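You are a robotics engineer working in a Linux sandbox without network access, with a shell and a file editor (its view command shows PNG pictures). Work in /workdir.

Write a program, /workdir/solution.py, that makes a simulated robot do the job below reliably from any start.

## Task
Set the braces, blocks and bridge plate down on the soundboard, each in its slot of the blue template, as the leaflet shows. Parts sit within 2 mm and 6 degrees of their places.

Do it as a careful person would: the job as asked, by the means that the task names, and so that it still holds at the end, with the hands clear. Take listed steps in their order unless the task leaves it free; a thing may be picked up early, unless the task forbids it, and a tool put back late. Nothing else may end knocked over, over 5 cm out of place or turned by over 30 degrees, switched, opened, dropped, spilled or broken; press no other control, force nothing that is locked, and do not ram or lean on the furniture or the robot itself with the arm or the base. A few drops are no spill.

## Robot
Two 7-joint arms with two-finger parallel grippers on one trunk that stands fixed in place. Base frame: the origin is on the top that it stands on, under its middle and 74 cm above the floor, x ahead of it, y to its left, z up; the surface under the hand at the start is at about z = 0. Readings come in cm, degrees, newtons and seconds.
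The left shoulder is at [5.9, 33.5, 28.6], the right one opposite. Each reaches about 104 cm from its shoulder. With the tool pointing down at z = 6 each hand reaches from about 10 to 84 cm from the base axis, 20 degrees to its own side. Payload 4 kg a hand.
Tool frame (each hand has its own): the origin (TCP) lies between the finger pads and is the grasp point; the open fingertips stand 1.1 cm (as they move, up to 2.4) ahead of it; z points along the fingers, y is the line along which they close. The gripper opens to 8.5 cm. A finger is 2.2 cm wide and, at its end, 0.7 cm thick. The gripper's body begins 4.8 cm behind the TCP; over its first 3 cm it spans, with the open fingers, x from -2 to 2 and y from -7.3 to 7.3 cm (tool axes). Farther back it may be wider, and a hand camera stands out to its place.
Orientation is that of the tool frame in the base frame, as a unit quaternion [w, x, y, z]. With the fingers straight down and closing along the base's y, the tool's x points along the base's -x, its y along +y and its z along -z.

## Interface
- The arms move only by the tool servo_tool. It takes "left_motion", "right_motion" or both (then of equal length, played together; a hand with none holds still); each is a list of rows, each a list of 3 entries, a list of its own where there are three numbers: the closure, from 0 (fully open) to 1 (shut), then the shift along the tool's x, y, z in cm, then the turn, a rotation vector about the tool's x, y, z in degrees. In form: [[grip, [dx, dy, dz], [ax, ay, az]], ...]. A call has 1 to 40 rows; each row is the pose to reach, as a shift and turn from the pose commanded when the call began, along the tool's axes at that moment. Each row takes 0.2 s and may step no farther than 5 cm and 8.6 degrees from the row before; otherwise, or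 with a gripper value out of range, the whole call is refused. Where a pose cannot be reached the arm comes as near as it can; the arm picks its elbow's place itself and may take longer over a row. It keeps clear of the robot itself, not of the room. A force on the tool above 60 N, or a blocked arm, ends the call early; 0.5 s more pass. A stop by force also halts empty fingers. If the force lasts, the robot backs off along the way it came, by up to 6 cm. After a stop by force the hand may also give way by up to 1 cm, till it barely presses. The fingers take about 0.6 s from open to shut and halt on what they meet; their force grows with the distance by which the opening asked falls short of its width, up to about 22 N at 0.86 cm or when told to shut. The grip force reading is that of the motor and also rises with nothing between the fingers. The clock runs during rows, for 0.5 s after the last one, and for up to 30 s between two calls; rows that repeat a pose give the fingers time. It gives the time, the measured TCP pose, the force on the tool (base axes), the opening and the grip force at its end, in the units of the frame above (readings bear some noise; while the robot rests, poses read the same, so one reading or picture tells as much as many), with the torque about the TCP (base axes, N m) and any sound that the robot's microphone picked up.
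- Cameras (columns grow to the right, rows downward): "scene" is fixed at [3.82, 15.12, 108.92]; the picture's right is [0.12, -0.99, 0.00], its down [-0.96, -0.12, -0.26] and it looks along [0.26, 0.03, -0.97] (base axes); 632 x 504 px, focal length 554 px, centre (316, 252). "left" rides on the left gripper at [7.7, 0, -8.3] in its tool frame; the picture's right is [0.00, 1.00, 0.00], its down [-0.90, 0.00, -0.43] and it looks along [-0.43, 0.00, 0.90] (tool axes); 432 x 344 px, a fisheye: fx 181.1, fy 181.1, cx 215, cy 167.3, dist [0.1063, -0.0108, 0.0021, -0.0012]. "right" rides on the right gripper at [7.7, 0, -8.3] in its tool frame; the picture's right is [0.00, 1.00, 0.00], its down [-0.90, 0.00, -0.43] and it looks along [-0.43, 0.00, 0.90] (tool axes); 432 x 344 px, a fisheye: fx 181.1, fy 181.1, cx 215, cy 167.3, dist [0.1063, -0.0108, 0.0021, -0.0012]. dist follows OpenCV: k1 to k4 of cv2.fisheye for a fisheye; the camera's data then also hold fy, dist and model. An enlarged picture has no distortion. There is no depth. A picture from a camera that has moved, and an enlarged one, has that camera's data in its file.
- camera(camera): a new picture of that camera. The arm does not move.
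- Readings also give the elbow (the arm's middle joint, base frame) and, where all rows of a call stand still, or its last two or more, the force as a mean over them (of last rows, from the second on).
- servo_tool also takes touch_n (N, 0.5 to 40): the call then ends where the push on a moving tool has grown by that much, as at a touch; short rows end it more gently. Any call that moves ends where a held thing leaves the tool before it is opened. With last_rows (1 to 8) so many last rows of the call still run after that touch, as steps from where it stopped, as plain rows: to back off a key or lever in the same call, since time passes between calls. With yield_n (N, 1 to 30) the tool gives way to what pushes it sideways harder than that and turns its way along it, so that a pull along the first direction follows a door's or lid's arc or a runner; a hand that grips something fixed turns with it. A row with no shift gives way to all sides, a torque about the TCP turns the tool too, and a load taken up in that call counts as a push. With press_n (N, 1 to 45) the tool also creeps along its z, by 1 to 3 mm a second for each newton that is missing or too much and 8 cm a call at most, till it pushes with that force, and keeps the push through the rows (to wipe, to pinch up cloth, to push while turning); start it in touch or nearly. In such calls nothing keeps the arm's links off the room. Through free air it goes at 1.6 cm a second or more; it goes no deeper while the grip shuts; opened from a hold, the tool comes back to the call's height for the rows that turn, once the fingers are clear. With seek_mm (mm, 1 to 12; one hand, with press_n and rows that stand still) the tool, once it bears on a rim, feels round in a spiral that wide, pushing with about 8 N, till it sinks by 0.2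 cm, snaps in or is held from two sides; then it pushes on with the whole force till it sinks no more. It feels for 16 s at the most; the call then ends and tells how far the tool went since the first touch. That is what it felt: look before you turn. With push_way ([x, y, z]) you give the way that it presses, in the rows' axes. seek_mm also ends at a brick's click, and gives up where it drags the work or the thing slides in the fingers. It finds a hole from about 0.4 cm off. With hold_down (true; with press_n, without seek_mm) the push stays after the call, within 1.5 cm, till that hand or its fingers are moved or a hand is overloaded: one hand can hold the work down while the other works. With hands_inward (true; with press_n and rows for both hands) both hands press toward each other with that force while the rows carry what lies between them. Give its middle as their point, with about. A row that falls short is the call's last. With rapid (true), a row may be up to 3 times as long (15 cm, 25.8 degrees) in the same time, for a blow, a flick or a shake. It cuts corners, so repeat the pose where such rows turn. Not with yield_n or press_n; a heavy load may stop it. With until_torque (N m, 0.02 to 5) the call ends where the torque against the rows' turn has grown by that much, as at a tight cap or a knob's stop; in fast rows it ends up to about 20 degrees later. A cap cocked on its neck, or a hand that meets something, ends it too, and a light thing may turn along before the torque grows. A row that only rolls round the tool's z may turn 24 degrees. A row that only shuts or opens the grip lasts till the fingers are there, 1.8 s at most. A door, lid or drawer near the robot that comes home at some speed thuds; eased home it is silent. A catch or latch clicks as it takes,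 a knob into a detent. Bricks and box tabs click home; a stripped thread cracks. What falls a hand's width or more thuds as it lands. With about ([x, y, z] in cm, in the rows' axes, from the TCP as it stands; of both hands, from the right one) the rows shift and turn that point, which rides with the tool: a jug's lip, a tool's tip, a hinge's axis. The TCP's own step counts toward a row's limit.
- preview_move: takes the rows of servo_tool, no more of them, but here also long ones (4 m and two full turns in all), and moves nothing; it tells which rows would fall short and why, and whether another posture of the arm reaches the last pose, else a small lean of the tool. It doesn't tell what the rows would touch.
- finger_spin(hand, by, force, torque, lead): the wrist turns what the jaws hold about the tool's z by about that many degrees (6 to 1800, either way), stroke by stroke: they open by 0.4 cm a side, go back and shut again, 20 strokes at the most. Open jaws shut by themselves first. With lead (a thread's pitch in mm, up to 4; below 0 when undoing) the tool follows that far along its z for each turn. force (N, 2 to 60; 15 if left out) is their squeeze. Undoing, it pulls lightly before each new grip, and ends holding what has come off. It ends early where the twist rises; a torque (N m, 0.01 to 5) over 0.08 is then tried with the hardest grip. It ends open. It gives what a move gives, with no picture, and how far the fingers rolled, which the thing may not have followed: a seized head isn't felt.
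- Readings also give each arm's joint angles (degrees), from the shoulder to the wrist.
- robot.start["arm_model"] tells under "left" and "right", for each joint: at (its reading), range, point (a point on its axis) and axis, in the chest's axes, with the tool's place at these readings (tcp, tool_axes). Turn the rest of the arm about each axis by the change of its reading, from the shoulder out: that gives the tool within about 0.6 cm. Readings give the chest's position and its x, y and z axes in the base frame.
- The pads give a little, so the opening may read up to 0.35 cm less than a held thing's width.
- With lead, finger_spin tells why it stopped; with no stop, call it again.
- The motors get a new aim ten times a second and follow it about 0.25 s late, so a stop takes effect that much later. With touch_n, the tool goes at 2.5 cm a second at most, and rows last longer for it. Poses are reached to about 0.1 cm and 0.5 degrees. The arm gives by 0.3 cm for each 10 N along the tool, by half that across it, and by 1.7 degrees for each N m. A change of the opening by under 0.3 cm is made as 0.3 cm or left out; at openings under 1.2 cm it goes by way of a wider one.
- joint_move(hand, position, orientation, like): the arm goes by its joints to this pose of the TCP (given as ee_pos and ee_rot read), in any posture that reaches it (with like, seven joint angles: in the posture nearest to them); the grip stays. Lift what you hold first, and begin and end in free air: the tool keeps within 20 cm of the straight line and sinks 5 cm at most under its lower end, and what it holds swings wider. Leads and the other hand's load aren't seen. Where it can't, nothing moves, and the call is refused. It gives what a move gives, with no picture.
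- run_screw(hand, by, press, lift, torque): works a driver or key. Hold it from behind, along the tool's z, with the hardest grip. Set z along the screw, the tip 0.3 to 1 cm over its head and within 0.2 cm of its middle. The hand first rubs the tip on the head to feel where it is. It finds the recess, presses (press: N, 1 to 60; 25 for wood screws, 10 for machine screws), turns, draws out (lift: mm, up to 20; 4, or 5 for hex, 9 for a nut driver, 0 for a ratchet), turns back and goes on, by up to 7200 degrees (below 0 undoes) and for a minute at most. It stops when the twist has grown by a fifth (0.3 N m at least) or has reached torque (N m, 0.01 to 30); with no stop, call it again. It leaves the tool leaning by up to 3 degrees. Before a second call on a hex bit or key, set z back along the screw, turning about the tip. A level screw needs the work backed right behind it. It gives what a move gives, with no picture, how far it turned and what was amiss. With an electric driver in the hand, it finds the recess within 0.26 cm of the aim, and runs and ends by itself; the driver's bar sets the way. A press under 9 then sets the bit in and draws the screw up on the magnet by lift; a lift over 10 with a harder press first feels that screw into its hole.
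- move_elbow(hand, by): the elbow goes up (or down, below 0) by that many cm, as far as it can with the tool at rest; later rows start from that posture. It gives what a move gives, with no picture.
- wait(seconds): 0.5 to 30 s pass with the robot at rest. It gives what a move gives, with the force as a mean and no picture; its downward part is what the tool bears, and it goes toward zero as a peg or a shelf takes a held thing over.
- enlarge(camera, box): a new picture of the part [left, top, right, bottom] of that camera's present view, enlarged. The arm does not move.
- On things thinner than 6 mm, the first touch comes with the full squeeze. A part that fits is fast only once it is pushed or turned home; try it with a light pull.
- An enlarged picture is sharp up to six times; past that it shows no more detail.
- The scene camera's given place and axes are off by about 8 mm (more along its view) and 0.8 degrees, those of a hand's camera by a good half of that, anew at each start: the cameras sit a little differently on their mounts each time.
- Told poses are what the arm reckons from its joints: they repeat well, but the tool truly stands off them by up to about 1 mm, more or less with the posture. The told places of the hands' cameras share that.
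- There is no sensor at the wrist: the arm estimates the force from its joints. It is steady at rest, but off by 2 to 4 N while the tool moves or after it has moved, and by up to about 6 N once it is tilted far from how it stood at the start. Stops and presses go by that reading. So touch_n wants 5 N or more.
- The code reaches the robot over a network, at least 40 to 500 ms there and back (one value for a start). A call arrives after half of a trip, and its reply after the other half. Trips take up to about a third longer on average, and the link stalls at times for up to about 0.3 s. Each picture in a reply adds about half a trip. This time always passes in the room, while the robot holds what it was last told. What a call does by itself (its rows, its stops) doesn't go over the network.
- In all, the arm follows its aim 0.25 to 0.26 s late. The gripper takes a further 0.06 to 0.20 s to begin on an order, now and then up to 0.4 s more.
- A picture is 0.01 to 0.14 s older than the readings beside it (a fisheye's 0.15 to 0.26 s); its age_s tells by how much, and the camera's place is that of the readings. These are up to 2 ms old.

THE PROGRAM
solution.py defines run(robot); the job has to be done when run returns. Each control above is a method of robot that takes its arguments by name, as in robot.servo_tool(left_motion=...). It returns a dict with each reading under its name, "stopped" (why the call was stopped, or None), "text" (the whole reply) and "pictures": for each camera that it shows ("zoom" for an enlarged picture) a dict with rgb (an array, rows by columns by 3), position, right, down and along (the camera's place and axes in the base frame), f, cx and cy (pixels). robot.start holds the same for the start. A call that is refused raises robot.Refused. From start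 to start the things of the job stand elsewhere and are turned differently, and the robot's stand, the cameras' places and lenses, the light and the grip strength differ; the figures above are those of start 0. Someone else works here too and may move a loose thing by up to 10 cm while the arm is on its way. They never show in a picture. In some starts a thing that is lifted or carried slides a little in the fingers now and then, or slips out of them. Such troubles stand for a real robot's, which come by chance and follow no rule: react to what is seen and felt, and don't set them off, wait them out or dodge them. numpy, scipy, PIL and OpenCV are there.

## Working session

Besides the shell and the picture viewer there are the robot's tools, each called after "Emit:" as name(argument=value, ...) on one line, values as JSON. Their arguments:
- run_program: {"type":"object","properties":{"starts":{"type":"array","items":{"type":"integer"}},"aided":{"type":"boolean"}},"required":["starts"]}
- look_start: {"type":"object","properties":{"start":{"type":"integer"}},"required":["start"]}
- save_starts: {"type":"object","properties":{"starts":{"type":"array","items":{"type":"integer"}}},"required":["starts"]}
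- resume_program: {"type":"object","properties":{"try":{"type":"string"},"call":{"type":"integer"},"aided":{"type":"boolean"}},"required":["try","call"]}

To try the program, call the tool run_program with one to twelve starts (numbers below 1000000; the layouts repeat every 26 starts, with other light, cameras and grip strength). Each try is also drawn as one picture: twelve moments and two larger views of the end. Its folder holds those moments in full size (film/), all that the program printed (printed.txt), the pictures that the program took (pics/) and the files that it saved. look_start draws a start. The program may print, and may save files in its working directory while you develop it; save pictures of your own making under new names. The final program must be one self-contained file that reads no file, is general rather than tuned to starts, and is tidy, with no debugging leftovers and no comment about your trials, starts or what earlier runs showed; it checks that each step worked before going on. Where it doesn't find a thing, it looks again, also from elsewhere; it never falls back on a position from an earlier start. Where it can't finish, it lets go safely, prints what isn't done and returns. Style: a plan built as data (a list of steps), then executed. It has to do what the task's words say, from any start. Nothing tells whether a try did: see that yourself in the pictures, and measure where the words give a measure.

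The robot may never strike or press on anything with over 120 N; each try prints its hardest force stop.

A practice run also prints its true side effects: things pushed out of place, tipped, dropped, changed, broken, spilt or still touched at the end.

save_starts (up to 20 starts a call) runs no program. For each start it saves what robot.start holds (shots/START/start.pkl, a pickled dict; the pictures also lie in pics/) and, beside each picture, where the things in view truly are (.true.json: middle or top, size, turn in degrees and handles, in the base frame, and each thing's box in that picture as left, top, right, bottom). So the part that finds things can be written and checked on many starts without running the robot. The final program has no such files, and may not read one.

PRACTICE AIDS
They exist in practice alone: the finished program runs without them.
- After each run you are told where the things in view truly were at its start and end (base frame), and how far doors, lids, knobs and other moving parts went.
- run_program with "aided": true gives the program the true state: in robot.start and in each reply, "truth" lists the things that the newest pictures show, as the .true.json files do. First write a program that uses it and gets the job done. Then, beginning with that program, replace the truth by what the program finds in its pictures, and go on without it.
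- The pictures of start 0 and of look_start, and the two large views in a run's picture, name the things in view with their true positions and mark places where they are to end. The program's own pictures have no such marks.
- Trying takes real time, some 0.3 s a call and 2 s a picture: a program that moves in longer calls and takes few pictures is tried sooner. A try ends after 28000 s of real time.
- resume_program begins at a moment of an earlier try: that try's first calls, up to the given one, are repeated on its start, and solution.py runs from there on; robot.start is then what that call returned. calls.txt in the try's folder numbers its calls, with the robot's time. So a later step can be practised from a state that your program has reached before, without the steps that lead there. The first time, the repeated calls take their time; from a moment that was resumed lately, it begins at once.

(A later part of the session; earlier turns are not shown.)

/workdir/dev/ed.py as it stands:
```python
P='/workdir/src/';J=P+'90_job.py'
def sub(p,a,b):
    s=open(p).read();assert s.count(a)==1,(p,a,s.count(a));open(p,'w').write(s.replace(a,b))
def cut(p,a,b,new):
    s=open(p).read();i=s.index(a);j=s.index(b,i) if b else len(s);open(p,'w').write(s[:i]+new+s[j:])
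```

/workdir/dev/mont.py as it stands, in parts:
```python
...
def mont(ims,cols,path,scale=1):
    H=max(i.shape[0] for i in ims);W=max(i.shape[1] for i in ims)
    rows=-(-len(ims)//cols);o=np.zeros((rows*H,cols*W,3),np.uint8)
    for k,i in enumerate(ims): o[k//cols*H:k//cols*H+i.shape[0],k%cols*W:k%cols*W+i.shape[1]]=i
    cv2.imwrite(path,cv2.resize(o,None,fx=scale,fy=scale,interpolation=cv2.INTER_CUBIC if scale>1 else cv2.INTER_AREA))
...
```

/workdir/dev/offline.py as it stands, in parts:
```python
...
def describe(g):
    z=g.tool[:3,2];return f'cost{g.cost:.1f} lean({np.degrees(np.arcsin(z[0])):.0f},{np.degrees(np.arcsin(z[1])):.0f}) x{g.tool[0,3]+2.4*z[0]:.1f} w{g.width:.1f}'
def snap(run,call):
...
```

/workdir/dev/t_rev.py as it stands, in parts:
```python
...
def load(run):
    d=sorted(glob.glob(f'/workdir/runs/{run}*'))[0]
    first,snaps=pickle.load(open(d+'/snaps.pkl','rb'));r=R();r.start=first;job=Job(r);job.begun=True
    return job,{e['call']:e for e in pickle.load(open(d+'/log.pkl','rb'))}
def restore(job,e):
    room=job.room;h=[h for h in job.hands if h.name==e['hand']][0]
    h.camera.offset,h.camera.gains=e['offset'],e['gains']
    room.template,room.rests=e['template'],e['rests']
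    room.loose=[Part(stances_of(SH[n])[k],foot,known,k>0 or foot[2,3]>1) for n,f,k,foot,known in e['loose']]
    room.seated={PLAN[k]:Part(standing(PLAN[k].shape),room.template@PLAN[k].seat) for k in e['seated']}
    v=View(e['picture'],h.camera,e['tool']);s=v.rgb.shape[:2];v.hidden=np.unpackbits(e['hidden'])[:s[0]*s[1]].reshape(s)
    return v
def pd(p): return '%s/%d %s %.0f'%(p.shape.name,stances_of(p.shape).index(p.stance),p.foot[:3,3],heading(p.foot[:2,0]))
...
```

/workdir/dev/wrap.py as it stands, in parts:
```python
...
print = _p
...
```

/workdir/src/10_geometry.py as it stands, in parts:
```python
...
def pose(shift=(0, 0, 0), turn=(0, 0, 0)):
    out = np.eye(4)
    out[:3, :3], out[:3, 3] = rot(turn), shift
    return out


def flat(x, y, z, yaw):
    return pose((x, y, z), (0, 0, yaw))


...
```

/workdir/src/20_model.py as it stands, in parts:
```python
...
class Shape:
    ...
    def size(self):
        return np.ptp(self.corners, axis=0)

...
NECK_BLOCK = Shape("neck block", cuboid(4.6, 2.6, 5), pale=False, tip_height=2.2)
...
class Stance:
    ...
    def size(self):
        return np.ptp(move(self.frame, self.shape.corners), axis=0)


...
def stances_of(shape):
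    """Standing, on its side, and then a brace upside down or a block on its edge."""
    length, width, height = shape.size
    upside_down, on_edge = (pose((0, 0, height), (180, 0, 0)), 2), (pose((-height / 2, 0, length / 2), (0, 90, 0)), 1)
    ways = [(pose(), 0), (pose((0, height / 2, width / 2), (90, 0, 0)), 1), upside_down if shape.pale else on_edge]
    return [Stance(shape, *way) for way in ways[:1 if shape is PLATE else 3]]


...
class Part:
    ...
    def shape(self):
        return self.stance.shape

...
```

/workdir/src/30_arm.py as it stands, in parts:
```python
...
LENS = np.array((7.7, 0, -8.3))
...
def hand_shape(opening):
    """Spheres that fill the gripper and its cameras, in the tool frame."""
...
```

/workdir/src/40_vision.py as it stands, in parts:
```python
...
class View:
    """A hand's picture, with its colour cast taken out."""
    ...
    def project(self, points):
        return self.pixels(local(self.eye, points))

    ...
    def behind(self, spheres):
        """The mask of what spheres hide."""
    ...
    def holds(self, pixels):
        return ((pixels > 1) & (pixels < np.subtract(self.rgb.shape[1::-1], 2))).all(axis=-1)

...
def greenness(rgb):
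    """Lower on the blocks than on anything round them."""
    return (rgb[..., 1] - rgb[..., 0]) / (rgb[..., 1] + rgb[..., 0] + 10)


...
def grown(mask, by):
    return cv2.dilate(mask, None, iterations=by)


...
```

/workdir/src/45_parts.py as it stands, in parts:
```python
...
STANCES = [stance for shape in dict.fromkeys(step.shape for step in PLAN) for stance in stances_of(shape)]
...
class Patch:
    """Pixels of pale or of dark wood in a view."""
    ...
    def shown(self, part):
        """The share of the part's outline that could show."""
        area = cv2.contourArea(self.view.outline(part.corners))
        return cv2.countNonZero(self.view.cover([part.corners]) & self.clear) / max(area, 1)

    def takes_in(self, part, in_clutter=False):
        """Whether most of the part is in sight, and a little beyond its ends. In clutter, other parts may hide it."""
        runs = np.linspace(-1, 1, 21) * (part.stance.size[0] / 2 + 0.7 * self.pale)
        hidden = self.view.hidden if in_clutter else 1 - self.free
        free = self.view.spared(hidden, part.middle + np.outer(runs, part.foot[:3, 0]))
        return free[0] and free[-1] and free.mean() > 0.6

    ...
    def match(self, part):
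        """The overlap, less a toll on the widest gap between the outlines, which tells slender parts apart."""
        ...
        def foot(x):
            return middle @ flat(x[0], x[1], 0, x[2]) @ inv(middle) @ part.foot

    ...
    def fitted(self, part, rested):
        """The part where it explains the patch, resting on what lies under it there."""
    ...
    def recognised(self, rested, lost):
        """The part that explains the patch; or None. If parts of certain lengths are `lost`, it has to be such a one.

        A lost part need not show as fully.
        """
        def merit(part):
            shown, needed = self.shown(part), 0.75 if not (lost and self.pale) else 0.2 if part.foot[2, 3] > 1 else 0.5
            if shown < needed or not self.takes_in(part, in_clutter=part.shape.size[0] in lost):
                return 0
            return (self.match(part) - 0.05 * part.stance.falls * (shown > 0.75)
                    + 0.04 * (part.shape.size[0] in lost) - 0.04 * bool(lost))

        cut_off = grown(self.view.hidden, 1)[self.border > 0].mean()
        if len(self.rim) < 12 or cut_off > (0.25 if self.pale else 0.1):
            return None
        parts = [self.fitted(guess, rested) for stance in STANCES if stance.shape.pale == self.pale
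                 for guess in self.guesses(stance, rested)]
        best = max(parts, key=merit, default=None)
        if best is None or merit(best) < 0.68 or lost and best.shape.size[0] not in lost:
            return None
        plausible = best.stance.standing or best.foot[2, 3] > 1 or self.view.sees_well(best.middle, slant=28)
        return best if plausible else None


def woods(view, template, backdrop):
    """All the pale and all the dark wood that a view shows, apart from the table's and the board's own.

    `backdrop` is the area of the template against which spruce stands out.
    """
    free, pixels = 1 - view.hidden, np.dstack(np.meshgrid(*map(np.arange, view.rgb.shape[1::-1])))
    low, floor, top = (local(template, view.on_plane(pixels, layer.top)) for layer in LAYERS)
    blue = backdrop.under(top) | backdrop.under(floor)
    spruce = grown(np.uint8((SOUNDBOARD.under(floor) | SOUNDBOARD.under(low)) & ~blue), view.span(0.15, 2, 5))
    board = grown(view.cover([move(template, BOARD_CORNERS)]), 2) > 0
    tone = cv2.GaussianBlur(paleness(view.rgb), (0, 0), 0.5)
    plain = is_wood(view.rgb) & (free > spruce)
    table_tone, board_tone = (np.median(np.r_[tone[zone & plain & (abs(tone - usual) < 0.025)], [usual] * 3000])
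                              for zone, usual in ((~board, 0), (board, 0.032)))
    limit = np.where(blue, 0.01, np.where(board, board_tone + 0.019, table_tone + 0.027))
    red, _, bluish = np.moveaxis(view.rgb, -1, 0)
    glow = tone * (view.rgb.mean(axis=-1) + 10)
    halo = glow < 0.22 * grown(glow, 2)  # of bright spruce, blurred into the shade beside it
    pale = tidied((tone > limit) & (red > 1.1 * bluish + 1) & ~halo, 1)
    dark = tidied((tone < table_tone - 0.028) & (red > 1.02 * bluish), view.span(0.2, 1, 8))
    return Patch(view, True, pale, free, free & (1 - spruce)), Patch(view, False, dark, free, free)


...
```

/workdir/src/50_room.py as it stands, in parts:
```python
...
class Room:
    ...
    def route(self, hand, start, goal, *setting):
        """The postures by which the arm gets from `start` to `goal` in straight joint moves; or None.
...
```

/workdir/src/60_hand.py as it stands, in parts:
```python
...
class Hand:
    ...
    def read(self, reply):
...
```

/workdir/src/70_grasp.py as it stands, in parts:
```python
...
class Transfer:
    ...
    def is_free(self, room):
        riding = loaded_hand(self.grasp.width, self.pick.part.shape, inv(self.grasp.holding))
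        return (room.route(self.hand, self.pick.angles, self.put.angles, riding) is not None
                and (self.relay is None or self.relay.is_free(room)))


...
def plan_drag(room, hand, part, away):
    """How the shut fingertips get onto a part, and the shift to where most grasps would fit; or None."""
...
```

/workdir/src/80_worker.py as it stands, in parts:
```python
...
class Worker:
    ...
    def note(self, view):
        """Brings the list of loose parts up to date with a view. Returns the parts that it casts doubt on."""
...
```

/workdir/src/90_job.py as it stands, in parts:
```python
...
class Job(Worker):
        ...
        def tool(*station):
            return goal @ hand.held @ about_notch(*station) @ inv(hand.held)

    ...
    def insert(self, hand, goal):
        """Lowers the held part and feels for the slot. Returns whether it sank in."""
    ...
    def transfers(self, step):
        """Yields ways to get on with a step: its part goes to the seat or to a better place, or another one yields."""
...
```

View /tmp/a.png

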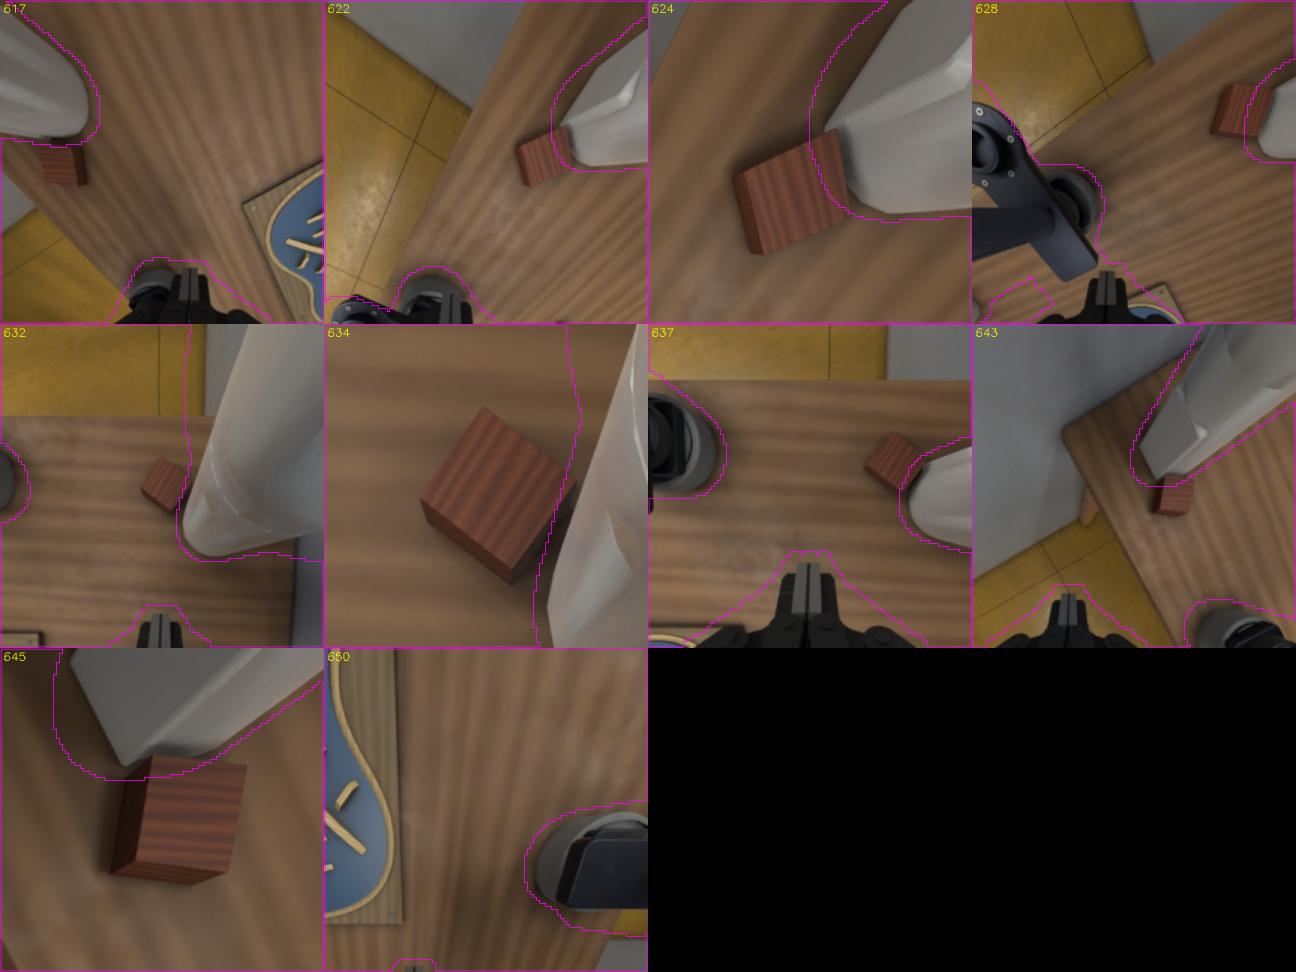

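```bash
cd /workdir; cat dev/offline.py; cat dev/t_lost.py | head -50; cat dev/t_rev.py; ls runs/042_start105/pics | tail -400 | head -4; grep -n "held thing\|stop" runs/042_start105/calls.txt | head -3; cat runs/042_start105/pics/$(ls runs/042_start105/pics | grep json | tail -1)
```

```text
import pickle,sys,time,glob
sys.path.insert(0,'/workdir');sys.path.insert(0,'/workdir/dev')
exec(''.join(open(f).read() for f in sorted(glob.glob('/workdir/src/[0-9]*.py'))))
np.set_printoptions(precision=1,suppress=True,linewidth=220)
TR=pickle.load(open('/workdir/dev/truth.pkl','rb'))
SH={s.shape.name:s.shape for s in PLAN}
class R: pass
def part_of(t):
    sh=SH[t['name']];return Part(standing(sh),flat(*t['centre'][:2],.8*(sh is PLATE),t['yaw']+(90 if sh in(TAIL_BLOCK,NECK_BLOCK,PLATE) and t['size'][0]<t['size'][1] else 0)),True)
def make(s):
    r=R();r.start=pickle.load(open(f'/workdir/shots/{s}/start.pkl','rb'))
    j=Job(r)
    for h in j.hands: h.angles=h.parking.copy();j.able.append(h)
    T=j.room.template
    c={2:(20.7,23.85),4:(35.7,28.85)}.get(s,(35.74,-1.23) if T[1,3]>-6 else (35.74,-11.23))
    j.room.template=flat(*c,1.85,-90);j.room.walls=Walls([h.overview for h in j.hands],j.room.template)
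    j.room.loose=[part_of(t) for t in TR[s] if t['name'] in SH]
    j.room.rests=[shifted(p.frame,(0,0,-.8)) for p in j.room.loose if p.shape is PLATE]
    u=local(j.room.template,TABLE_GRID)
    j.room.bare=(u[...,0]<5)&(u[...,1]>-45)&(TABLE_GRID[...,0]>-5)&(j.room.walls.gaps(np.c_[TABLE_GRID.reshape(-1,3),np.zeros(TABLE_GRID.size//3)]).reshape(u.shape[:2])>0.6)
    return j
def describe(g):
    z=g.tool[:3,2];return f'cost{g.cost:.1f} lean({np.degrees(np.arcsin(z[0])):.0f},{np.degrees(np.arcsin(z[1])):.0f}) x{g.tool[0,3]+2.4*z[0]:.1f} w{g.width:.1f}'
def snap(run,call):
    d=sorted(glob.glob(f'/workdir/runs/{run}*'))[0]
    first,snaps=pickle.load(open(d+'/snaps.pkl','rb'));sn=snaps[max(c for c in snaps if c<=call)]
    r=R();r.start=first;job=Job(r);room=job.room
    for h in job.hands:
        h.camera.offset,h.asked,h.aim=sn['hands'][h.name][:3];h.angles=h.parking.copy()
    room.template,room.rests,room.bare=sn['template'],sn['rests'],sn['bare']
    room.walls=Walls([h.overview for h in job.hands],room.template)
    job.able=[h for h in job.hands if h.name in sn['able']]
    room.loose=[Part(stances_of(SH[n])[k],foot,known) for n,f,k,foot,known in sn['loose']]
    room.seated={PLAN[k]:Part(standing(PLAN[k].shape),room.template@PLAN[k].seat) for k in sn['seated']}
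    return job,PLAN[sn['step']]
# usage: t_lost.py RUN... -- replays the views taken while a part was missing; one line per lost pose
exec(open('/workdir/dev/lg.py').read().split("if __name__")[0])
import os,time,multiprocessing as mp
cv2.setNumThreads(1)
def view_of(e):
    c=Camera.__new__(Camera);c.offset,c.gains=e['offset'],e['gains']
    v=View(e['picture'],c,e['tool']);v.hidden=np.unpackbits(e['hidden'])[:v.rgb[...,0].size].reshape(v.rgb.shape[:2]);v.e=e;return v
def lost_in(job,v):
    room=job.room
    T=[t for t in v.e['truth'] if t['name'] in SH and SH[t['name']].size[0] in job.missing() and not any(p.shape.size[0]==SH[t['name']].size[0] and np.linalg.norm(p.middle[:2]-t['centre'][:2])<0.7 for p in room.parts)]
    T=[t for t in T if v.sees_well(np.array(t['centre'])) and v.spared(grown(v.hidden,5),around(t['centre'],1.5)).all()]
    return T,[(t['name'][:10],round(t['centre'][0]),round(t['centre'][1]),round(t['centre'][2],1),t['tilt']) for t in T]
def setup(run):
    first,template,keep=pickle.load(open(f'/workdir/dev/lost/{run}.pkl','rb'))
    class R:pass
    r=R();r.start=first;job=Job(r);room=job.room;room.template=template;room.walls=Walls([h.overview for h in job.hands],room.template);job.begun=True
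    return job,{e['call']:view_of(e) for e in keep},0
def state(job,v):
    room=job.room
    room.seated={PLAN[k]:Part(standing(PLAN[k].shape),room.template@PLAN[k].seat) for k in v.e['seated']}
    room.loose=[Part(stances_of(SH[n])[k],foot,kn) for n,f,k,foot,kn in v.e['loose']];room.rests=v.e['rests'];job.hints=[]
def one(run):
    job,V,c0=setup(run);room=job.room;res={};out=[]
    for c,v in V.items():
        if c<=c0 or v.e['load'] or not v.e['truth']: continue
        state(job,v)
        T,keys=lost_in(job,v)
        old=list(room.loose);job.note(v)
        S=[p for p in room.loose if p not in old]
        for t,key in zip(T,keys):
            ce=np.array(t['centre']);p=min(S,key=lambda p:np.linalg.norm(p.middle[:2]-ce[:2]),default=None)
            if p and np.linalg.norm(p.middle[:2]-ce[:2])<3:
                S.remove(p);ang=abs(wrap(heading(p.foot[:2,0])-t['yaw']-90*(not p.shape.pale),180))
                k='N' if p.shape.name.replace('slim','wide')!=t['name'].replace('slim','wide') else 'S' if p.stance.standing!=(t['tilt']<45) and p.shape is not PLATE else 'a' if ang>12 and p.shape.pale or np.linalg.norm(p.middle[:2]-ce[:2])>0.6 else '+'
            else: k='h' if any(np.linalg.norm(h[:,:2]-ce[:2],axis=1).min()<2.5 for h in job.hints) else '-'
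            res.setdefault(key,[]).append((c,k))
        for p in [p for p in S if not any(t['name'].replace('slim','wide')==p.shape.name.replace('slim','wide') and np.linalg.norm(p.middle[:2]-t['centre'][:2])<1 for t in v.e['truth'])]: res.setdefault('phantom',[]).append((c,p.shape.name[0]))
    return run,res
if __name__=='__main__' and sys.argv[0].endswith('t_lost.py'):
    runs=sorted(os.path.basename(d)[:-4] for a in sys.argv[1:] or [''] for d in glob.glob(f'/workdir/dev/lost/{a}*'))
    tot=Counter()
    for run,res in mp.Pool(min(len(runs),os.cpu_count())).imap(one,runs):
        for k,l in res.items():
            s=''.join(x for c,x in l);tot.update(s if k!='phantom' else 'P'*len(s))
            if os.environ.get('V') or k=='phantom' or s.count('+')<0.5*len(s): print(run,k,s,[c for c,x in l if x!='+'][:6])
    print(dict(tot))
# usage: t_rev.py RUN x,y calls... -- replays the check of the known part nearest to x,y
exec(open('/workdir/dev/offline.py').read())
def load(run):
    d=sorted(glob.glob(f'/workdir/runs/{run}*'))[0]
    first,snaps=pickle.load(open(d+'/snaps.pkl','rb'));r=R();r.start=first;job=Job(r);job.begun=True
    return job,{e['call']:e for e in pickle.load(open(d+'/log.pkl','rb'))}
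def restore(job,e):
    room=job.room;h=[h for h in job.hands if h.name==e['hand']][0]
    h.camera.offset,h.camera.gains=e['offset'],e['gains']
    room.template,room.rests=e['template'],e['rests']
    room.loose=[Part(stances_of(SH[n])[k],foot,known,k>0 or foot[2,3]>1) for n,f,k,foot,known in e['loose']]
    room.seated={PLAN[k]:Part(standing(PLAN[k].shape),room.template@PLAN[k].seat) for k in e['seated']}
    v=View(e['picture'],h.camera,e['tool']);s=v.rgb.shape[:2];v.hidden=np.unpackbits(e['hidden'])[:s[0]*s[1]].reshape(s)
    return v
def pd(p): return '%s/%d %s %.0f'%(p.shape.name,stances_of(p.shape).index(p.stance),p.foot[:3,3],heading(p.foot[:2,0]))
if __name__=='__main__' and sys.argv[0].endswith('t_rev.py'):
    np.set_printoptions(precision=2)
    job,L=load(sys.argv[1]);xy=np.array([float(x) for x in sys.argv[2].split(',')]);ims=[]
    for c in map(int,sys.argv[3:]):
        e=L[c];v=restore(job,e);room=job.room
        part=min(room.loose,key=lambda p:np.linalg.norm(p.middle[:2]-xy));was=copy.copy(part)
        seen=[];at0=Patch.at
        def at(p,q):
            r=at0(p,q)
            if q is part: seen.append(r)
            return r
        Patch.at=at;doubted=job.note(v);Patch.at=at0
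        t=min((t for t in e['truth'] if t['name'] in SH and SH[t['name']].size[0]==part.shape.size[0]),key=lambda t:np.linalg.norm(t['centre'][:2]-xy))
        print(c,pd(was),'->',pd(part),'DOUBT' if part in doubted else '' if part in room.loose else 'GONE',['%.2f %.2f shown %.2f'%(p.match(was),p.match(part),p.shown(part)) for p in seen],'true',t['centre'],t['yaw'],t['tilt'])
        im=np.ascontiguousarray(e['picture']['rgb'][...,::-1]);ov=im.copy()
        if seen: ov[seen[0].clear==0]//=2;ov[seen[0].mask>0]=(0,0,255)
        for p,col in ((was,(255,255,0)),(part,(0,255,0))): cv2.polylines(ov,[v.outline(p.corners).round().astype(np.int32)],True,col,1)
        ce=v.project(was.middle);rad=int(min(170,max(45,(part.shape.size.max()/2+2.5)/v.grain(was.middle))))
        M=np.float32([[130/rad,0,130-ce[0]*130/rad],[0,130/rad,130-ce[1]*130/rad]])
        pair=[cv2.warpAffine(x,M,(260,260)) for x in (im,ov)];cv2.putText(pair[0],str(c),(3,14),0,.45,(0,255,255));ims.append(np.hstack(pair))
    while len(ims)%3: ims.append(0*ims[0])
    cv2.imwrite('/tmp/a.png',np.vstack([np.hstack(ims[k:k+3]) for k in range(0,len(ims),3)]))
1164_zoom.json
1164_zoom.png
1167_zoom.json
1167_zoom.png
{"position": [24.2, -52.86, 27.71], "right": [0.4978, 0.8673, 0.0015], "down": [0.8632, -0.4956, 0.0955], "along": [0.0836, -0.0463, -0.9954], "f": 785.0, "cx": -226.8, "cy": 566.7, "age_s": 0.229}
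```

```bash
cd /workdir; python3 - <<'EOF'
import json,glob,numpy as np,cv2,sys
sys.path.insert(0,'dev');from mont import mont
ims=[];P=np.array([6.6,-3.7,1.3])
for f in sorted(glob.glob('runs/042_start105/pics/*zoom.json'),key=lambda f:int(f.split('/')[-1].split('_')[0])):
    n=int(f.split('/')[-1].split('_')[0])
    if n<560: continue
    j=json.load(open(f));d=P-j['position'];z=d@j['along']
    u,v=d@j['right']/z*j['f']+j['cx'],d@j['down']/z*j['f']+j['cy']
    if z>0 and 30<u<400 and 30<v<400 and np.linalg.norm(d)<45:
        im=cv2.imread(f[:-4]+'png');cv2.putText(im,str(n),(4,16),0,.5,(0,255,255));ims.append(im)
print(len(ims));mont(ims[:12],4,'/tmp/a.png',0.7)
EOF
```

```text
52
```

View /tmp/a.png

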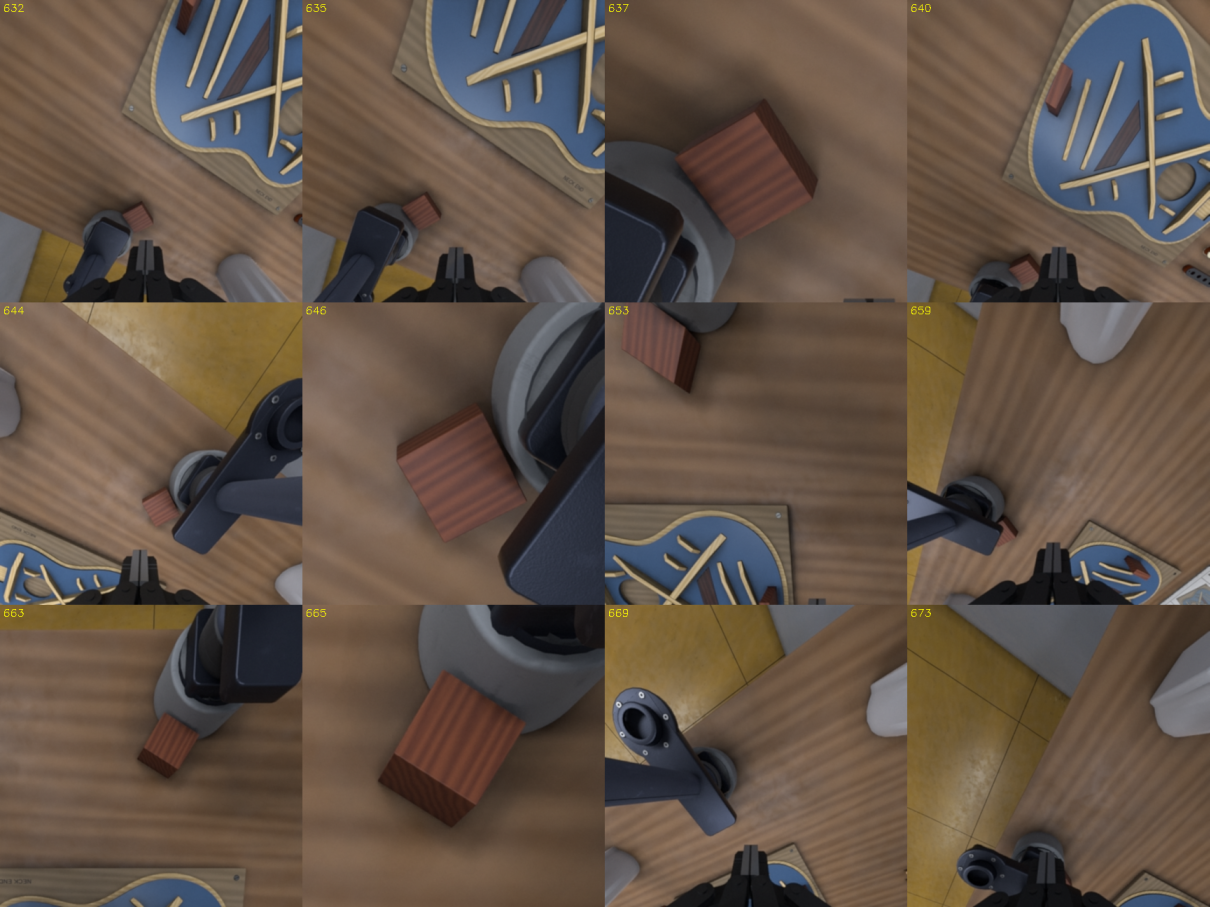

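```bash
cd /workdir; cat > /tmp/r1.py <<'EOF'
exec(open('/workdir/dev/t_rev.py').read().split("if __name__")[0])
import json
np.set_printoptions(precision=2)
job,L=load('043_start105')
for c in (617,622,624,628,632,634,637,643,645):
    v=restore(job,L[c]);job.hints=[];job.note(v);print(c,[pd(p) for p in job.room.loose])
print('true (1.6,26.1) 133; (6.6,-3.7) -96')
cams={e['hand']:e for e in L.values()}
for n in (632,635,637,640,644,646,663,665):
    f=f'/workdir/runs/042_start105/pics/{n}_zoom.';j=json.load(open(f+'json'));out=[]
    for name in ('left','right'):
        restore(job,dict(L[645],hand=name,offset=cams[name]['offset'],gains=cams[name]['gains']));h=[h for h in job.hands if h.name==name][0]
        pic=dict(j,rgb=cv2.imread(f+'png')[...,::-1].copy())
        v=View(pic,h.camera,pose(np.array(j['position'])-LENS));v.hidden=v.behind(job.room.fixed);v.hidden[[0,-1]]=v.hidden[:,[0,-1]]=1
        job.note(v);out.append([pd(p) for p in job.room.loose])
    print(n,out)
EOF
python3 /tmp/r1.py; python3 - <<'EOF'
import glob
exec(open('/workdir/dev/ed.py').read())
F=lambda n:glob.glob(f'/workdir/src/{n}_*')[0]
cut(F(45),"        def merit(part):\n            shown, needed","        parts = [self.fitted(guess, rested) for stance in STANCES",'''        def shows_enough(part):
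            if not lost:
                return self.shown(part) > 0.75 and self.takes_in(part)
            if not self.pale:
                return self.shown(part) > 0.6 and self.view.holds(self.view.project(part.corners)).all()
            return (self.shown(part) > (0.2 if part.foot[2, 3] > 1 else 0.5)
                    and self.takes_in(part, in_clutter=part.shape.size[0] in lost))

        def merit(part):
            return shows_enough(part) * (self.match(part) - 0.05 * part.stance.falls * (self.shown(part) > 0.75)
                                         + 0.04 * (part.shape.size[0] in lost) - 0.04 * bool(lost))

        cut_off = grown(self.view.hidden, 1)[self.border > 0].mean()
        if len(self.rim) < 12 or cut_off > (0.25 if self.pale else 0.35 if lost else 0.1):
            return None
''')
EOF
echo; python3 /tmp/r1.py; timeout 500 python3 dev/t_lost.py 03 | tail -12
```

```text
617 []
622 []
624 []
628 []
632 []
634 []
637 []
643 []
645 []
true (1.6,26.1) 133; (6.6,-3.7) -96
632 [[], []]
635 [[], []]
637 [[], []]
640 [[], []]
644 [[], []]
646 [[], []]
663 [[], []]
665 [[], []]

617 ['neck block/0 [ 2.61 25.66  0.  ] -126']
622 ['neck block/0 [ 0.91 25.15  0.  ] -37']
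624 ['neck block/1 [ 1.75 26.03  0.  ] -38']
628 []
632 ['neck block/1 [ 1.68 26.14  0.  ] -37']
634 ['neck block/1 [ 1.74 26.16  0.  ] -37']
637 ['neck block/1 [ 1.73 26.12  0.  ] -37']
643 []
645 []
true (1.6,26.1) 133; (6.6,-3.7) -96
632 [['neck block/1 [ 6.57 -3.56  0.  ] -31'], ['neck block/0 [ 6.7  -3.63  0.  ] 60']]
635 [['neck block/1 [ 6.55 -3.52  0.  ] 149'], []]
637 [['neck block/1 [ 6.58 -3.55  0.  ] 149'], ['neck block/0 [ 6.66 -3.63  0.  ] 59']]
640 [[], []]
644 [['neck block/1 [ 6.8  -3.51  0.  ] 148'], ['neck block/1 [ 7.67 -3.75  0.  ] 150']]
646 [['neck block/1 [ 6.77 -3.49  0.  ] 149'], []]
663 [[], []]
665 [[], []]
034_start22 ('slim cross', 33, 13, 2.1, 90) hhhh+hhh [1453, 1455, 1460, 1462, 1469, 1478]
036_start28 ('wide cross', 20, 25, 2.6, 0) -- [396, 930]
036_start28 ('wide cross', 20, 25, 2.4, 1) -- [485, 795]
038_start17 ('short brac', 29, -2, 2.5, 0) hh+ [379, 382]
038_start17 ('slim cross', 40, 26, 1.8, 61) NNhNNhNa [726, 728, 730, 733, 735, 737]
038_start17 ('slim cross', 40, 24, 1.0, 90) hNN+ [763, 765, 767]
038_start19 ('short brac', 43, -3, 2.5, 0) SS+ [276, 280]
038_start19 ('short brac', 43, -2, 2.5, 0) S++SS [497, 526, 534]
038_start19 ('short brac', 44, -2, 2.5, 0) SaS [552, 566, 577]
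038_start22 ('transverse', 42, 2, 2.3, 90) hhh+ [714, 727, 732]
038_start22 ('short tone', 34, 1, 2.2, 0) - [744]
{'+': 317, 'h': 90, 'S': 23, 'a': 13, '-': 28, 'P': 1, 'N': 8}
```

```bash
cd /workdir; cat > /tmp/r2.py <<'EOF'
exec(open('/workdir/dev/offline.py').read())
for x,y,yaw in ((1.7,26.1,-37),(6.6,-3.5,149),(12.8,33.5,90),(8.2,0,0),(7.5,26.2,10),(5,5,45)):
    job,step=snap('043_start105',614);room=job.room
    p=Part(stances_of(NECK_BLOCK)[1],flat(x,y,0,yaw),tumbled=True);room.loose=[p]
    t0=time.time()
    tr=next((t for t in job.transfers(step) if t.is_free(room) and room.route(t.hand,t.hand.parking,t.pick.angles,hand_shape(6.0))),None)
    print((x,y),tr and (tr.hand.name,describe(tr.grasp),tr.relay is not None),'%.0fs'%(time.time()-t0),end=' | ')
    for h in job.hands:
        d=plan_drag(room,h,p,(0,0,0));print(h.name,d and (d[1],d[0].tool[:3,2],room.route(h,h.parking,d[0].angles,hand_shape(0.0)) is not None),end=' ')
    print()
EOF
timeout 560 python3 /tmp/r2.py
```

```text
(1.7, 26.1) ('right', 'cost6.7 lean(0,-68) x0.0 w4.6', False) 2s | left (array([-0. , -1.8,  0. ]), array([ 0.4,  0.5, -0.7]), True) right (array([-3. , -5.2,  0. ]), array([ 0.2,  0.3, -0.9]), True) 
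(6.6, -3.5) ('right', 'cost4.2 lean(42,-48) x0.7 w5.0', True) 2s | left (array([8.7, 5. , 0. ]), array([-0.4,  0.8, -0.5]), True) right (array([8.7, 5. , 0. ]), array([-0.8,  0.5, -0.5]), True) 
(12.8, 33.5) ('left', 'cost8.2 lean(0,-38) x0.0 w4.6', False) 1s | left (array([ 8.7, -5. ,  0. ]), array([-0.9,  0. , -0.5]), True) right (array([ 5. , -8.7,  0. ]), array([-0.2,  0.9, -0.5]), True) 
(8.2, 0) ('left', 'cost4.2 lean(-42,-48) x-0.7 w5.0', True) 1s | left (array([ 5. , -8.7,  0. ]), array([-0.9,  0. , -0.5]), True) right (array([5. , 8.7, 0. ]), array([-0.9,  0. , -0.5]), True) 
(7.5, 26.2) ('left', 'cost8.2 lean(0,-38) x0.0 w4.6', False) 1s | left (array([ 3. , -5.2,  0. ]), array([-0.2,  0.9, -0.5]), True) right (array([-0., -6.,  0.]), array([-0.1,  0.4, -0.9]), True) 
(5, 5) ('right', 'cost5.5 lean(-52,-38) x-0.2 w5.0', True) 1s | left (array([10.,  0.,  0.]), array([-0.6, -0.2, -0.7]), True) right (array([1.5, 2.6, 0. ]), array([-0.3, -0.3, -0.9]), True) 
```

```bash
cd /workdir; python3 - <<'EOF'
import glob
exec(open('/workdir/dev/ed.py').read())
F=lambda n:glob.glob(f'/workdir/src/{n}_*')[0]
sub(F(45),"    return Patch(view, True, pale, free, free & (1 - spruce)), Patch(view, False, dark, free, free)",
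"""    unmasked = free | dark & (greenness(view.rgb) < -0.2)  # nothing on the robot is as red as a block
    return Patch(view, True, pale, free, free & (1 - spruce)), Patch(view, False, dark, unmasked, unmasked)""")
sub(F(45),"""            return shows_enough(part) * (self.match(part) - 0.05 * part.stance.falls * (self.shown(part) > 0.75)
                                         + 0.04 * (part.shape.size[0] in lost) - 0.04 * bool(lost))
""","""            falls = part.stance.falls * (self.shown(part) > 0.75 if self.pale else 0.3 if lost else 1)
            stranger = bool(lost) and part.shape.size[0] not in lost
            return self.match(part) - 0.05 * falls - 0.04 * stranger if shows_enough(part) else 0
""")
EOF
python3 /tmp/r1.py; timeout 500 python3 dev/t_lost.py 03 | grep -i "phantom\|block\|bridge\|{"
```

```text
617 []
622 ['neck block/1 [ 1.72 26.03  0.  ] -39']
624 ['neck block/1 [ 1.75 26.03  0.  ] 143']
628 []
632 ['neck block/1 [ 1.68 26.13  0.  ] -37']
634 ['neck block/1 [ 1.74 26.16  0.  ] -37']
637 ['neck block/1 [ 1.73 26.12  0.  ] 143']
643 []
645 []
true (1.6,26.1) 133; (6.6,-3.7) -96
632 [[], ['neck block/0 [ 6.7  -3.63  0.  ] 60']]
635 [[], []]
637 [[], []]
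640 [[], []]
644 [[], ['neck block/1 [ 7.67 -3.75  0.  ] 150']]
646 [[], []]
663 [[], []]
665 [[], []]
033_start21 phantom s [622]
{'+': 318, 'h': 89, 'S': 23, 'a': 13, '-': 28, 'P': 1, 'N': 8}
```

```bash
cd /workdir; sed -i 's/0.35 if lost else 0.1/0.6 if lost else 0.1/' src/45_*; python3 /tmp/r1.py; timeout 500 python3 dev/t_lost.py 03 | grep -i "phantom\|block\|bridge\|{"; cat dev/t_rec.py | head -30
```

```text
617 []
622 ['neck block/1 [ 1.72 26.03  0.  ] -39']
624 ['neck block/1 [ 1.75 26.03  0.  ] 143']
628 []
632 ['neck block/1 [ 1.68 26.13  0.  ] -37']
634 ['neck block/1 [ 1.74 26.16  0.  ] -37']
637 ['neck block/1 [ 1.73 26.12  0.  ] 143']
643 []
645 []
true (1.6,26.1) 133; (6.6,-3.7) -96
632 [['neck block/1 [ 6.57 -3.57  0.  ] 150'], ['neck block/0 [ 6.7  -3.63  0.  ] 60']]
635 [['neck block/1 [ 6.56 -3.52  0.  ] 148'], ['neck block/2 [ 6.54 -3.75  0.  ] 60']]
637 [['neck block/1 [ 6.58 -3.56  0.  ] 149'], []]
640 [[], []]
644 [['neck block/1 [ 6.81 -3.51  0.  ] 149'], ['neck block/1 [ 7.67 -3.75  0.  ] 150']]
646 [['neck block/1 [ 6.77 -3.49  0.  ] 149'], []]
663 [[], []]
665 [[], []]
033_start21 phantom s [622]
{'+': 318, 'h': 89, 'S': 23, 'a': 13, '-': 28, 'P': 1, 'N': 8}
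# usage: t_rec.py [patchfile] -- discovery from scratch in logged views
exec(open('/workdir/dev/lg.py').read().split("if __name__")[0])
import os,multiprocessing as mp
cv2.setNumThreads(1)
if len(sys.argv)>1 and sys.argv[1].endswith('.py'): exec(open(sys.argv[1]).read())
RUNS=os.environ.get('RUNS','016 017 025').split();STEP=int(os.environ.get('STEP',1))
def one(d):
    run=d.split('/')[-1];V=load(run)
    first,snaps=pickle.load(open(d+'/snaps.pkl','rb'))
    class R:pass
    r=R();r.start=first;job=Job(r);room=job.room;room.template=list(snaps.values())[0]['template'];room.walls=Walls([h.overview for h in job.hands],room.template)
    last={e.e['hand']:e.camera.offset for e in V.values()}
    n=Counter();errs=[];wrong=[];missed=[]
    vs=[(c,v) for c,v in V.items() if not v.e['load'] and v.e['truth']]
    wide=[x for x in vs if x[1].picture['f']<450][:22];vs=wide+[x for x in vs if x[1].picture['f']>=450][::5][:12]
    for c,v in vs[::STEP]:
        v.camera.offset=last[v.e['hand']];v.hidden[[0,-1]]=v.hidden[:,[0,-1]]=1
        room.seated={PLAN[k]:Part(standing(PLAN[k].shape),room.template@PLAN[k].seat) for k in v.e['seated']}
        room.loose=[];room.rests=v.e['rests'] if not 0 in v.e['seated'] and 0 else (v.e['rests'] if 0 in v.e['seated'] else None);job.note(v)
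        T=[t for t in v.e['truth'] if t['name'] in SH and t['foot_top_z'][0]<1];got=set()
        for p in room.loose:
            t=min(T,key=lambda t:np.linalg.norm(np.array(t['centre'][:2])-p.middle[:2]),default=None);e=t and np.linalg.norm(np.array(t['centre'][:2])-p.middle[:2])
            if t and t['name'].replace('slim','wide')==p.shape.name.replace('slim','wide') and e<1 and p.stance.standing==(t['tilt']<30): n['ok']+=1;errs.append(e);got.add(id(t))
            else: n['wrong']+=1;wrong.append((c,p.shape.name,'' if p.stance.standing else 'F',p.middle[:2].round().tolist(),t and t['name'],t and round(e,1)))
        for t in T:
            sh=SH[t['name']];p=Part(standing(sh),flat(*t['centre'][:2],t['foot_top_z'][0],t['yaw']+90*(not sh.pale)))
            if id(t) not in got and v.sees_well(p.middle) and v.spared(grown(v.hidden,8),np.vstack([p.corners,p.middle])).all(): n['miss']+=1;missed.append((c,t['name'][:7]))
    return run,n,np.mean(errs),wrong,missed
ds=[d for r in RUNS for d in sorted(glob.glob(f'/workdir/runs/{r}*')) if os.path.exists(d+'/log.pkl')]
tot=Counter()
```

```bash
cd /workdir; cat > /tmp/m1.py <<'EOF'
import glob,cv2,sys
sys.path.insert(0,'/workdir/dev');from mont import mont
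ims=[]
for f in sorted(glob.glob(f'/workdir/runs/{sys.argv[1]}/pics/*zoom.png'),key=lambda f:int(f.split('/')[-1].split('_')[0])):
    n=int(f.split('/')[-1].split('_')[0])
    if int(sys.argv[2])<=n<=int(sys.argv[3]):
        im=cv2.imread(f);cv2.putText(im,str(n),(4,26),0,1,(0,255,255),2);ims.append(im)
print(len(ims));mont(ims,int(sys.argv[4]),'/tmp/a.png',float(sys.argv[5]))
EOF
python3 /tmp/m1.py 042_start108 415 560 6 0.5
```

```text
21
```

View /tmp/a.png

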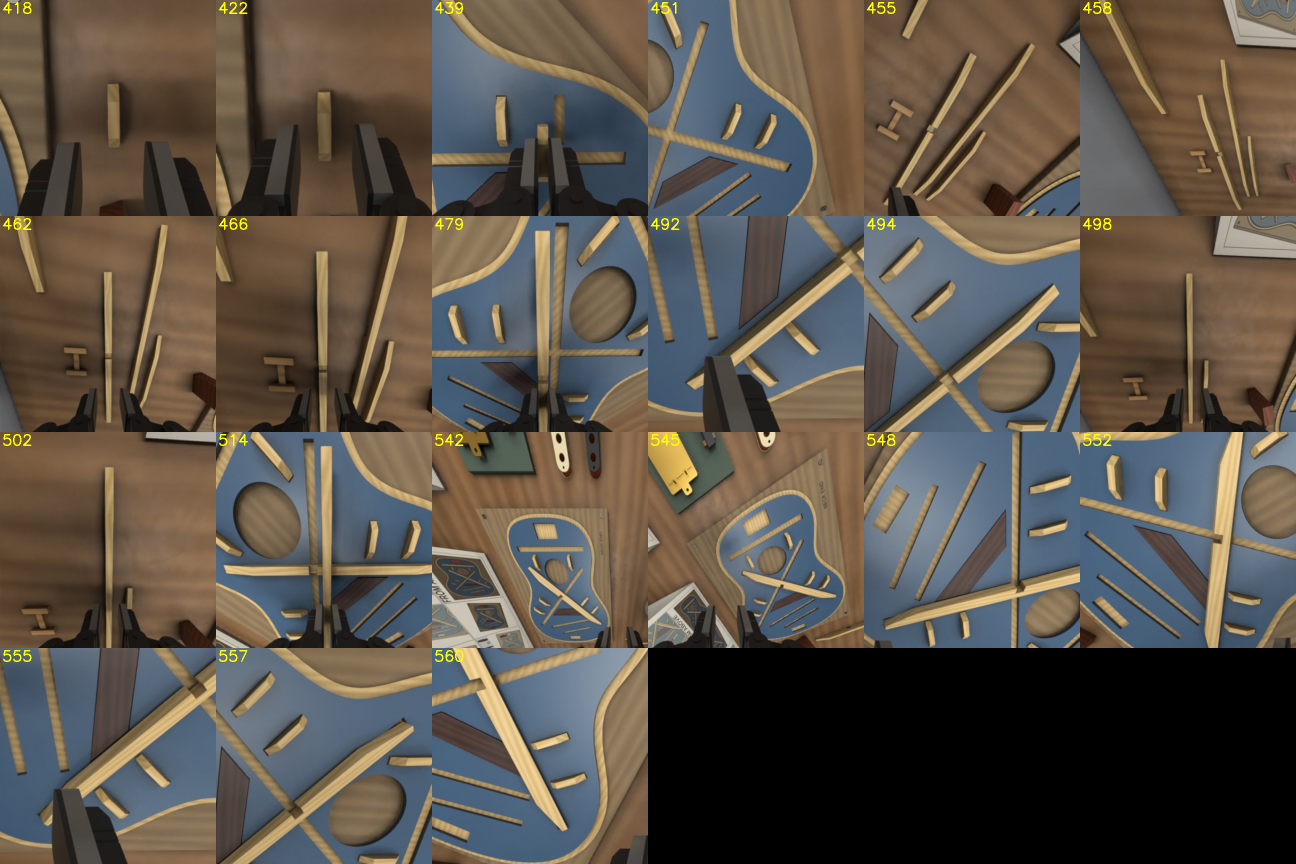

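```bash
cd /workdir; sed -n 508,542p runs/042_start108/calls.txt | tr '\n' ';'; cat > solution.py <<'EOF'
import numpy as np
def run(robot):
    s=robot.start
    print({k:s[k] for k in s if k.startswith('left_') or k=='stopped'})
    r=robot.enlarge(camera='left',box=[115,0,315,200])
    print([t for t in r['truth'] if 'cross' in t['name']])
EOF
```

```text
508 788.4 s wait;509 788.5 s enlarge;510 789.6 s wait;511 789.7 s enlarge;512 791.9 s joint_move;513 792.9 s wait;514 793.0 s enlarge;515 794.5 s wait;516 794.6 s enlarge;517 796.5 s wait;518 796.5 s enlarge;519 800.5 s servo_tool;520 802.9 s joint_move;521 804.0 s wait;522 804.1 s enlarge;523 805.3 s servo_tool;524 807.1 s servo_tool;525 808.2 s wait;526 808.3 s enlarge;527 809.6 s servo_tool;528 811.2 s servo_tool;529 811.9 s servo_tool;530 812.7 s servo_tool;531 813.5 s servo_tool;532 814.3 s servo_tool;533 815.7 s servo_tool;534 816.5 s servo_tool;535 817.3 s servo_tool;536 818.1 s servo_tool;537 819.1 s servo_tool;538 822.1 s joint_move;539 823.2 s wait;540 823.3 s enlarge;541 825.9 s joint_move;542 827.0 s wait;
```

```bash
cd /workdir; awk '{if($4!=p){if(p!="")printf "%s%s-%s ", substr(p,1,1),a,b; a=$1;p=$4} b=$1}' runs/042_start108/calls.txt | tr ' ' '\n' | awk -F'[-]' '{n=substr($1,2)+0} n>400&&n<515' | tr '\n' ' '
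```

```text
j402-402 w403-403 e404-404 j405-406 w407-407 e408-408 j409-409 w410-410 e411-411 s412-412 j413-413 w414-414 e415-415 s416-417 w418-418 e419-419 s420-427 j428-428 s429-429 w430-430 e431-431 s432-441 j442-442 w443-443 e444-444 w445-445 e446-446 s447-447 j448-448 w449-449 e450-450 s451-452 w453-453 e454-454 s455-461 j462-462 s463-463 w464-464 e465-465 s466-482 j483-484 s485-488 j489-490 w491-491 e492-492 j493-493 w494-494 e495-495 j496-496 w497-497 e498-498 j499-499 w500-500 e501-501 j502-502 w503-503 e504-504 w505-505 e506-506 j507-507 w508-508 e509-509 w510-510 e511-511 j512-512 w513-513 e514-514 
```

Emit:
resume_program(try="042_start108", call=481, aided=true)

```text
start 108: the program ran to its end; ended at 742 s after 1 calls; force stops 0; side effects: br x high is still touched; picture: runs/044_start108/film.png
truly, at the start (base frame, cm): wide cross brace middle [37.6, 67.4, 0.8], turned 5.0 degrees; slim cross brace middle [41.7, 63.1, 0.8], turned 0.0 degrees; transverse bar middle [54.6, 77.0, 0.9], turned -176.0 degrees; long tone bar middle [36.6, 60.6, 0.7], turned 0.0 degrees; short tone bar middle [11.8, 47.6, 0.7], turned 167.0 degrees; short brace middle [18.9, 79.5, 0.7], turned 43.0 degrees; short brace middle [19.1, 71.2, 0.7], turned 156.0 degrees; short brace middle [53.3, 68.4, 0.7], turned -126.0 degrees; short brace middle [28.8, 55.4, 0.7], turned -45.0 degrees; short brace middle [21.2, 66.4, 0.7], turned -115.0 degrees; short brace middle [35.0, 80.1, 0.7], turned 123.0 degrees; neck block middle [12.7, 67.2, 2.5], turned 171.0 degrees; tail block middle [36.0, 51.7, 2.5], turned -70.0 degrees; bridge plate middle [38.3, 72.4, 1.1], turned -89.0 degrees; bar magnet middle [37.4, -1.4, 1.8], turned -90.0 degrees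; base plate middle [43.9, -1.4, 2.2], turned -90.0 degrees
truly, at the end (base frame, cm): wide cross brace middle [34.2, 30.5, 2.2], turned -45.0 degrees; slim cross brace middle [37.2, 30.3, 2.5], turned -135.0 degrees; transverse bar middle [54.6, 77.0, 0.9], turned -176.0 degrees; long tone bar middle [36.6, 60.6, 0.7], turned 0.0 degrees; short tone bar middle [11.8, 47.6, 0.7], turned 167.0 degrees; short brace middle [29.7, 30.9, 2.1], turned -135.0 degrees; short brace middle [31.5, 20.8, 2.1], turned 90.0 degrees; short brace middle [41.7, 30.8, 2.1], turned 135.0 degrees; short brace middle [39.9, 20.8, 2.1], turned -90.0 degrees; short brace middle [27.0, 33.6, 2.1], turned 45.0 degrees; short brace middle [44.3, 33.5, 2.1], turned 135.0 degrees; neck block middle [12.7, 67.2, 2.5], turned 171.0 degrees; tail block middle [36.0, 51.7, 2.5], turned -70.0 degrees; bridge plate middle [35.7, 34.2, 1.7], turned -90.0 degrees; leaflet middle [64.0, 39.1, 13.3], turned -92.0 degrees; cream coil middle [29.5, 1.8, 0.7], turned -90.0 degrees
{'stopped': "stopped in row 5 (left hand): the force on the tool changed by as much as was asked; the commanded pose now lies on the row's line, as far along as the tool got", 'left_ee_pos': [37.18, 30.34, 5.0], 'left_ee_rot': [0.0, -0.381, 0.924, 0.001], 'left_force': [0.4, 1.9, -1.0], 'left_wrist_torque': [-0.26, 0.02, -0.09], 'left_gripper_width': 0.68, 'left_grasp_force': 19.9, 'left_joint angles': [3.3, 29.0, -1.8, 130.6, 2.8, 20.5, 127.6], 'left_elbow': [26.4, 32.29, 65.38]}
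[{'name': 'wide cross brace', 'centre': [34.2, 30.5, 2.2], 'size': [23.8, 0.9, 1.5], 'yaw': -45.0, 'tilt': 63, 'foot_top_z': [1.4, 2.9]}, {'name': 'slim cross brace', 'centre': [37.2, 30.3, 2.5], 'size': [23.8, 0.7, 1.5], 'yaw': -135.0, 'tilt': 1, 'foot_top_z': [1.5, 3.6]}]
```

```bash
cd /workdir; sed -n 463,484p runs/042_start108/calls.txt | cut -d' ' -f1,2 | tr '\n' ';'
```

```text
463 714.3;464 715.4;465 715.5;466 716.6;467 717.4;468 718.6;469 719.8;470 721.0;471 722.1;472 723.3;473 724.5;474 725.7;475 726.9;476 728.1;477 729.3;478 730.5;479 739.1;480 740.2;481 741.7;482 743.1;483 747.9;484 750.9;
```

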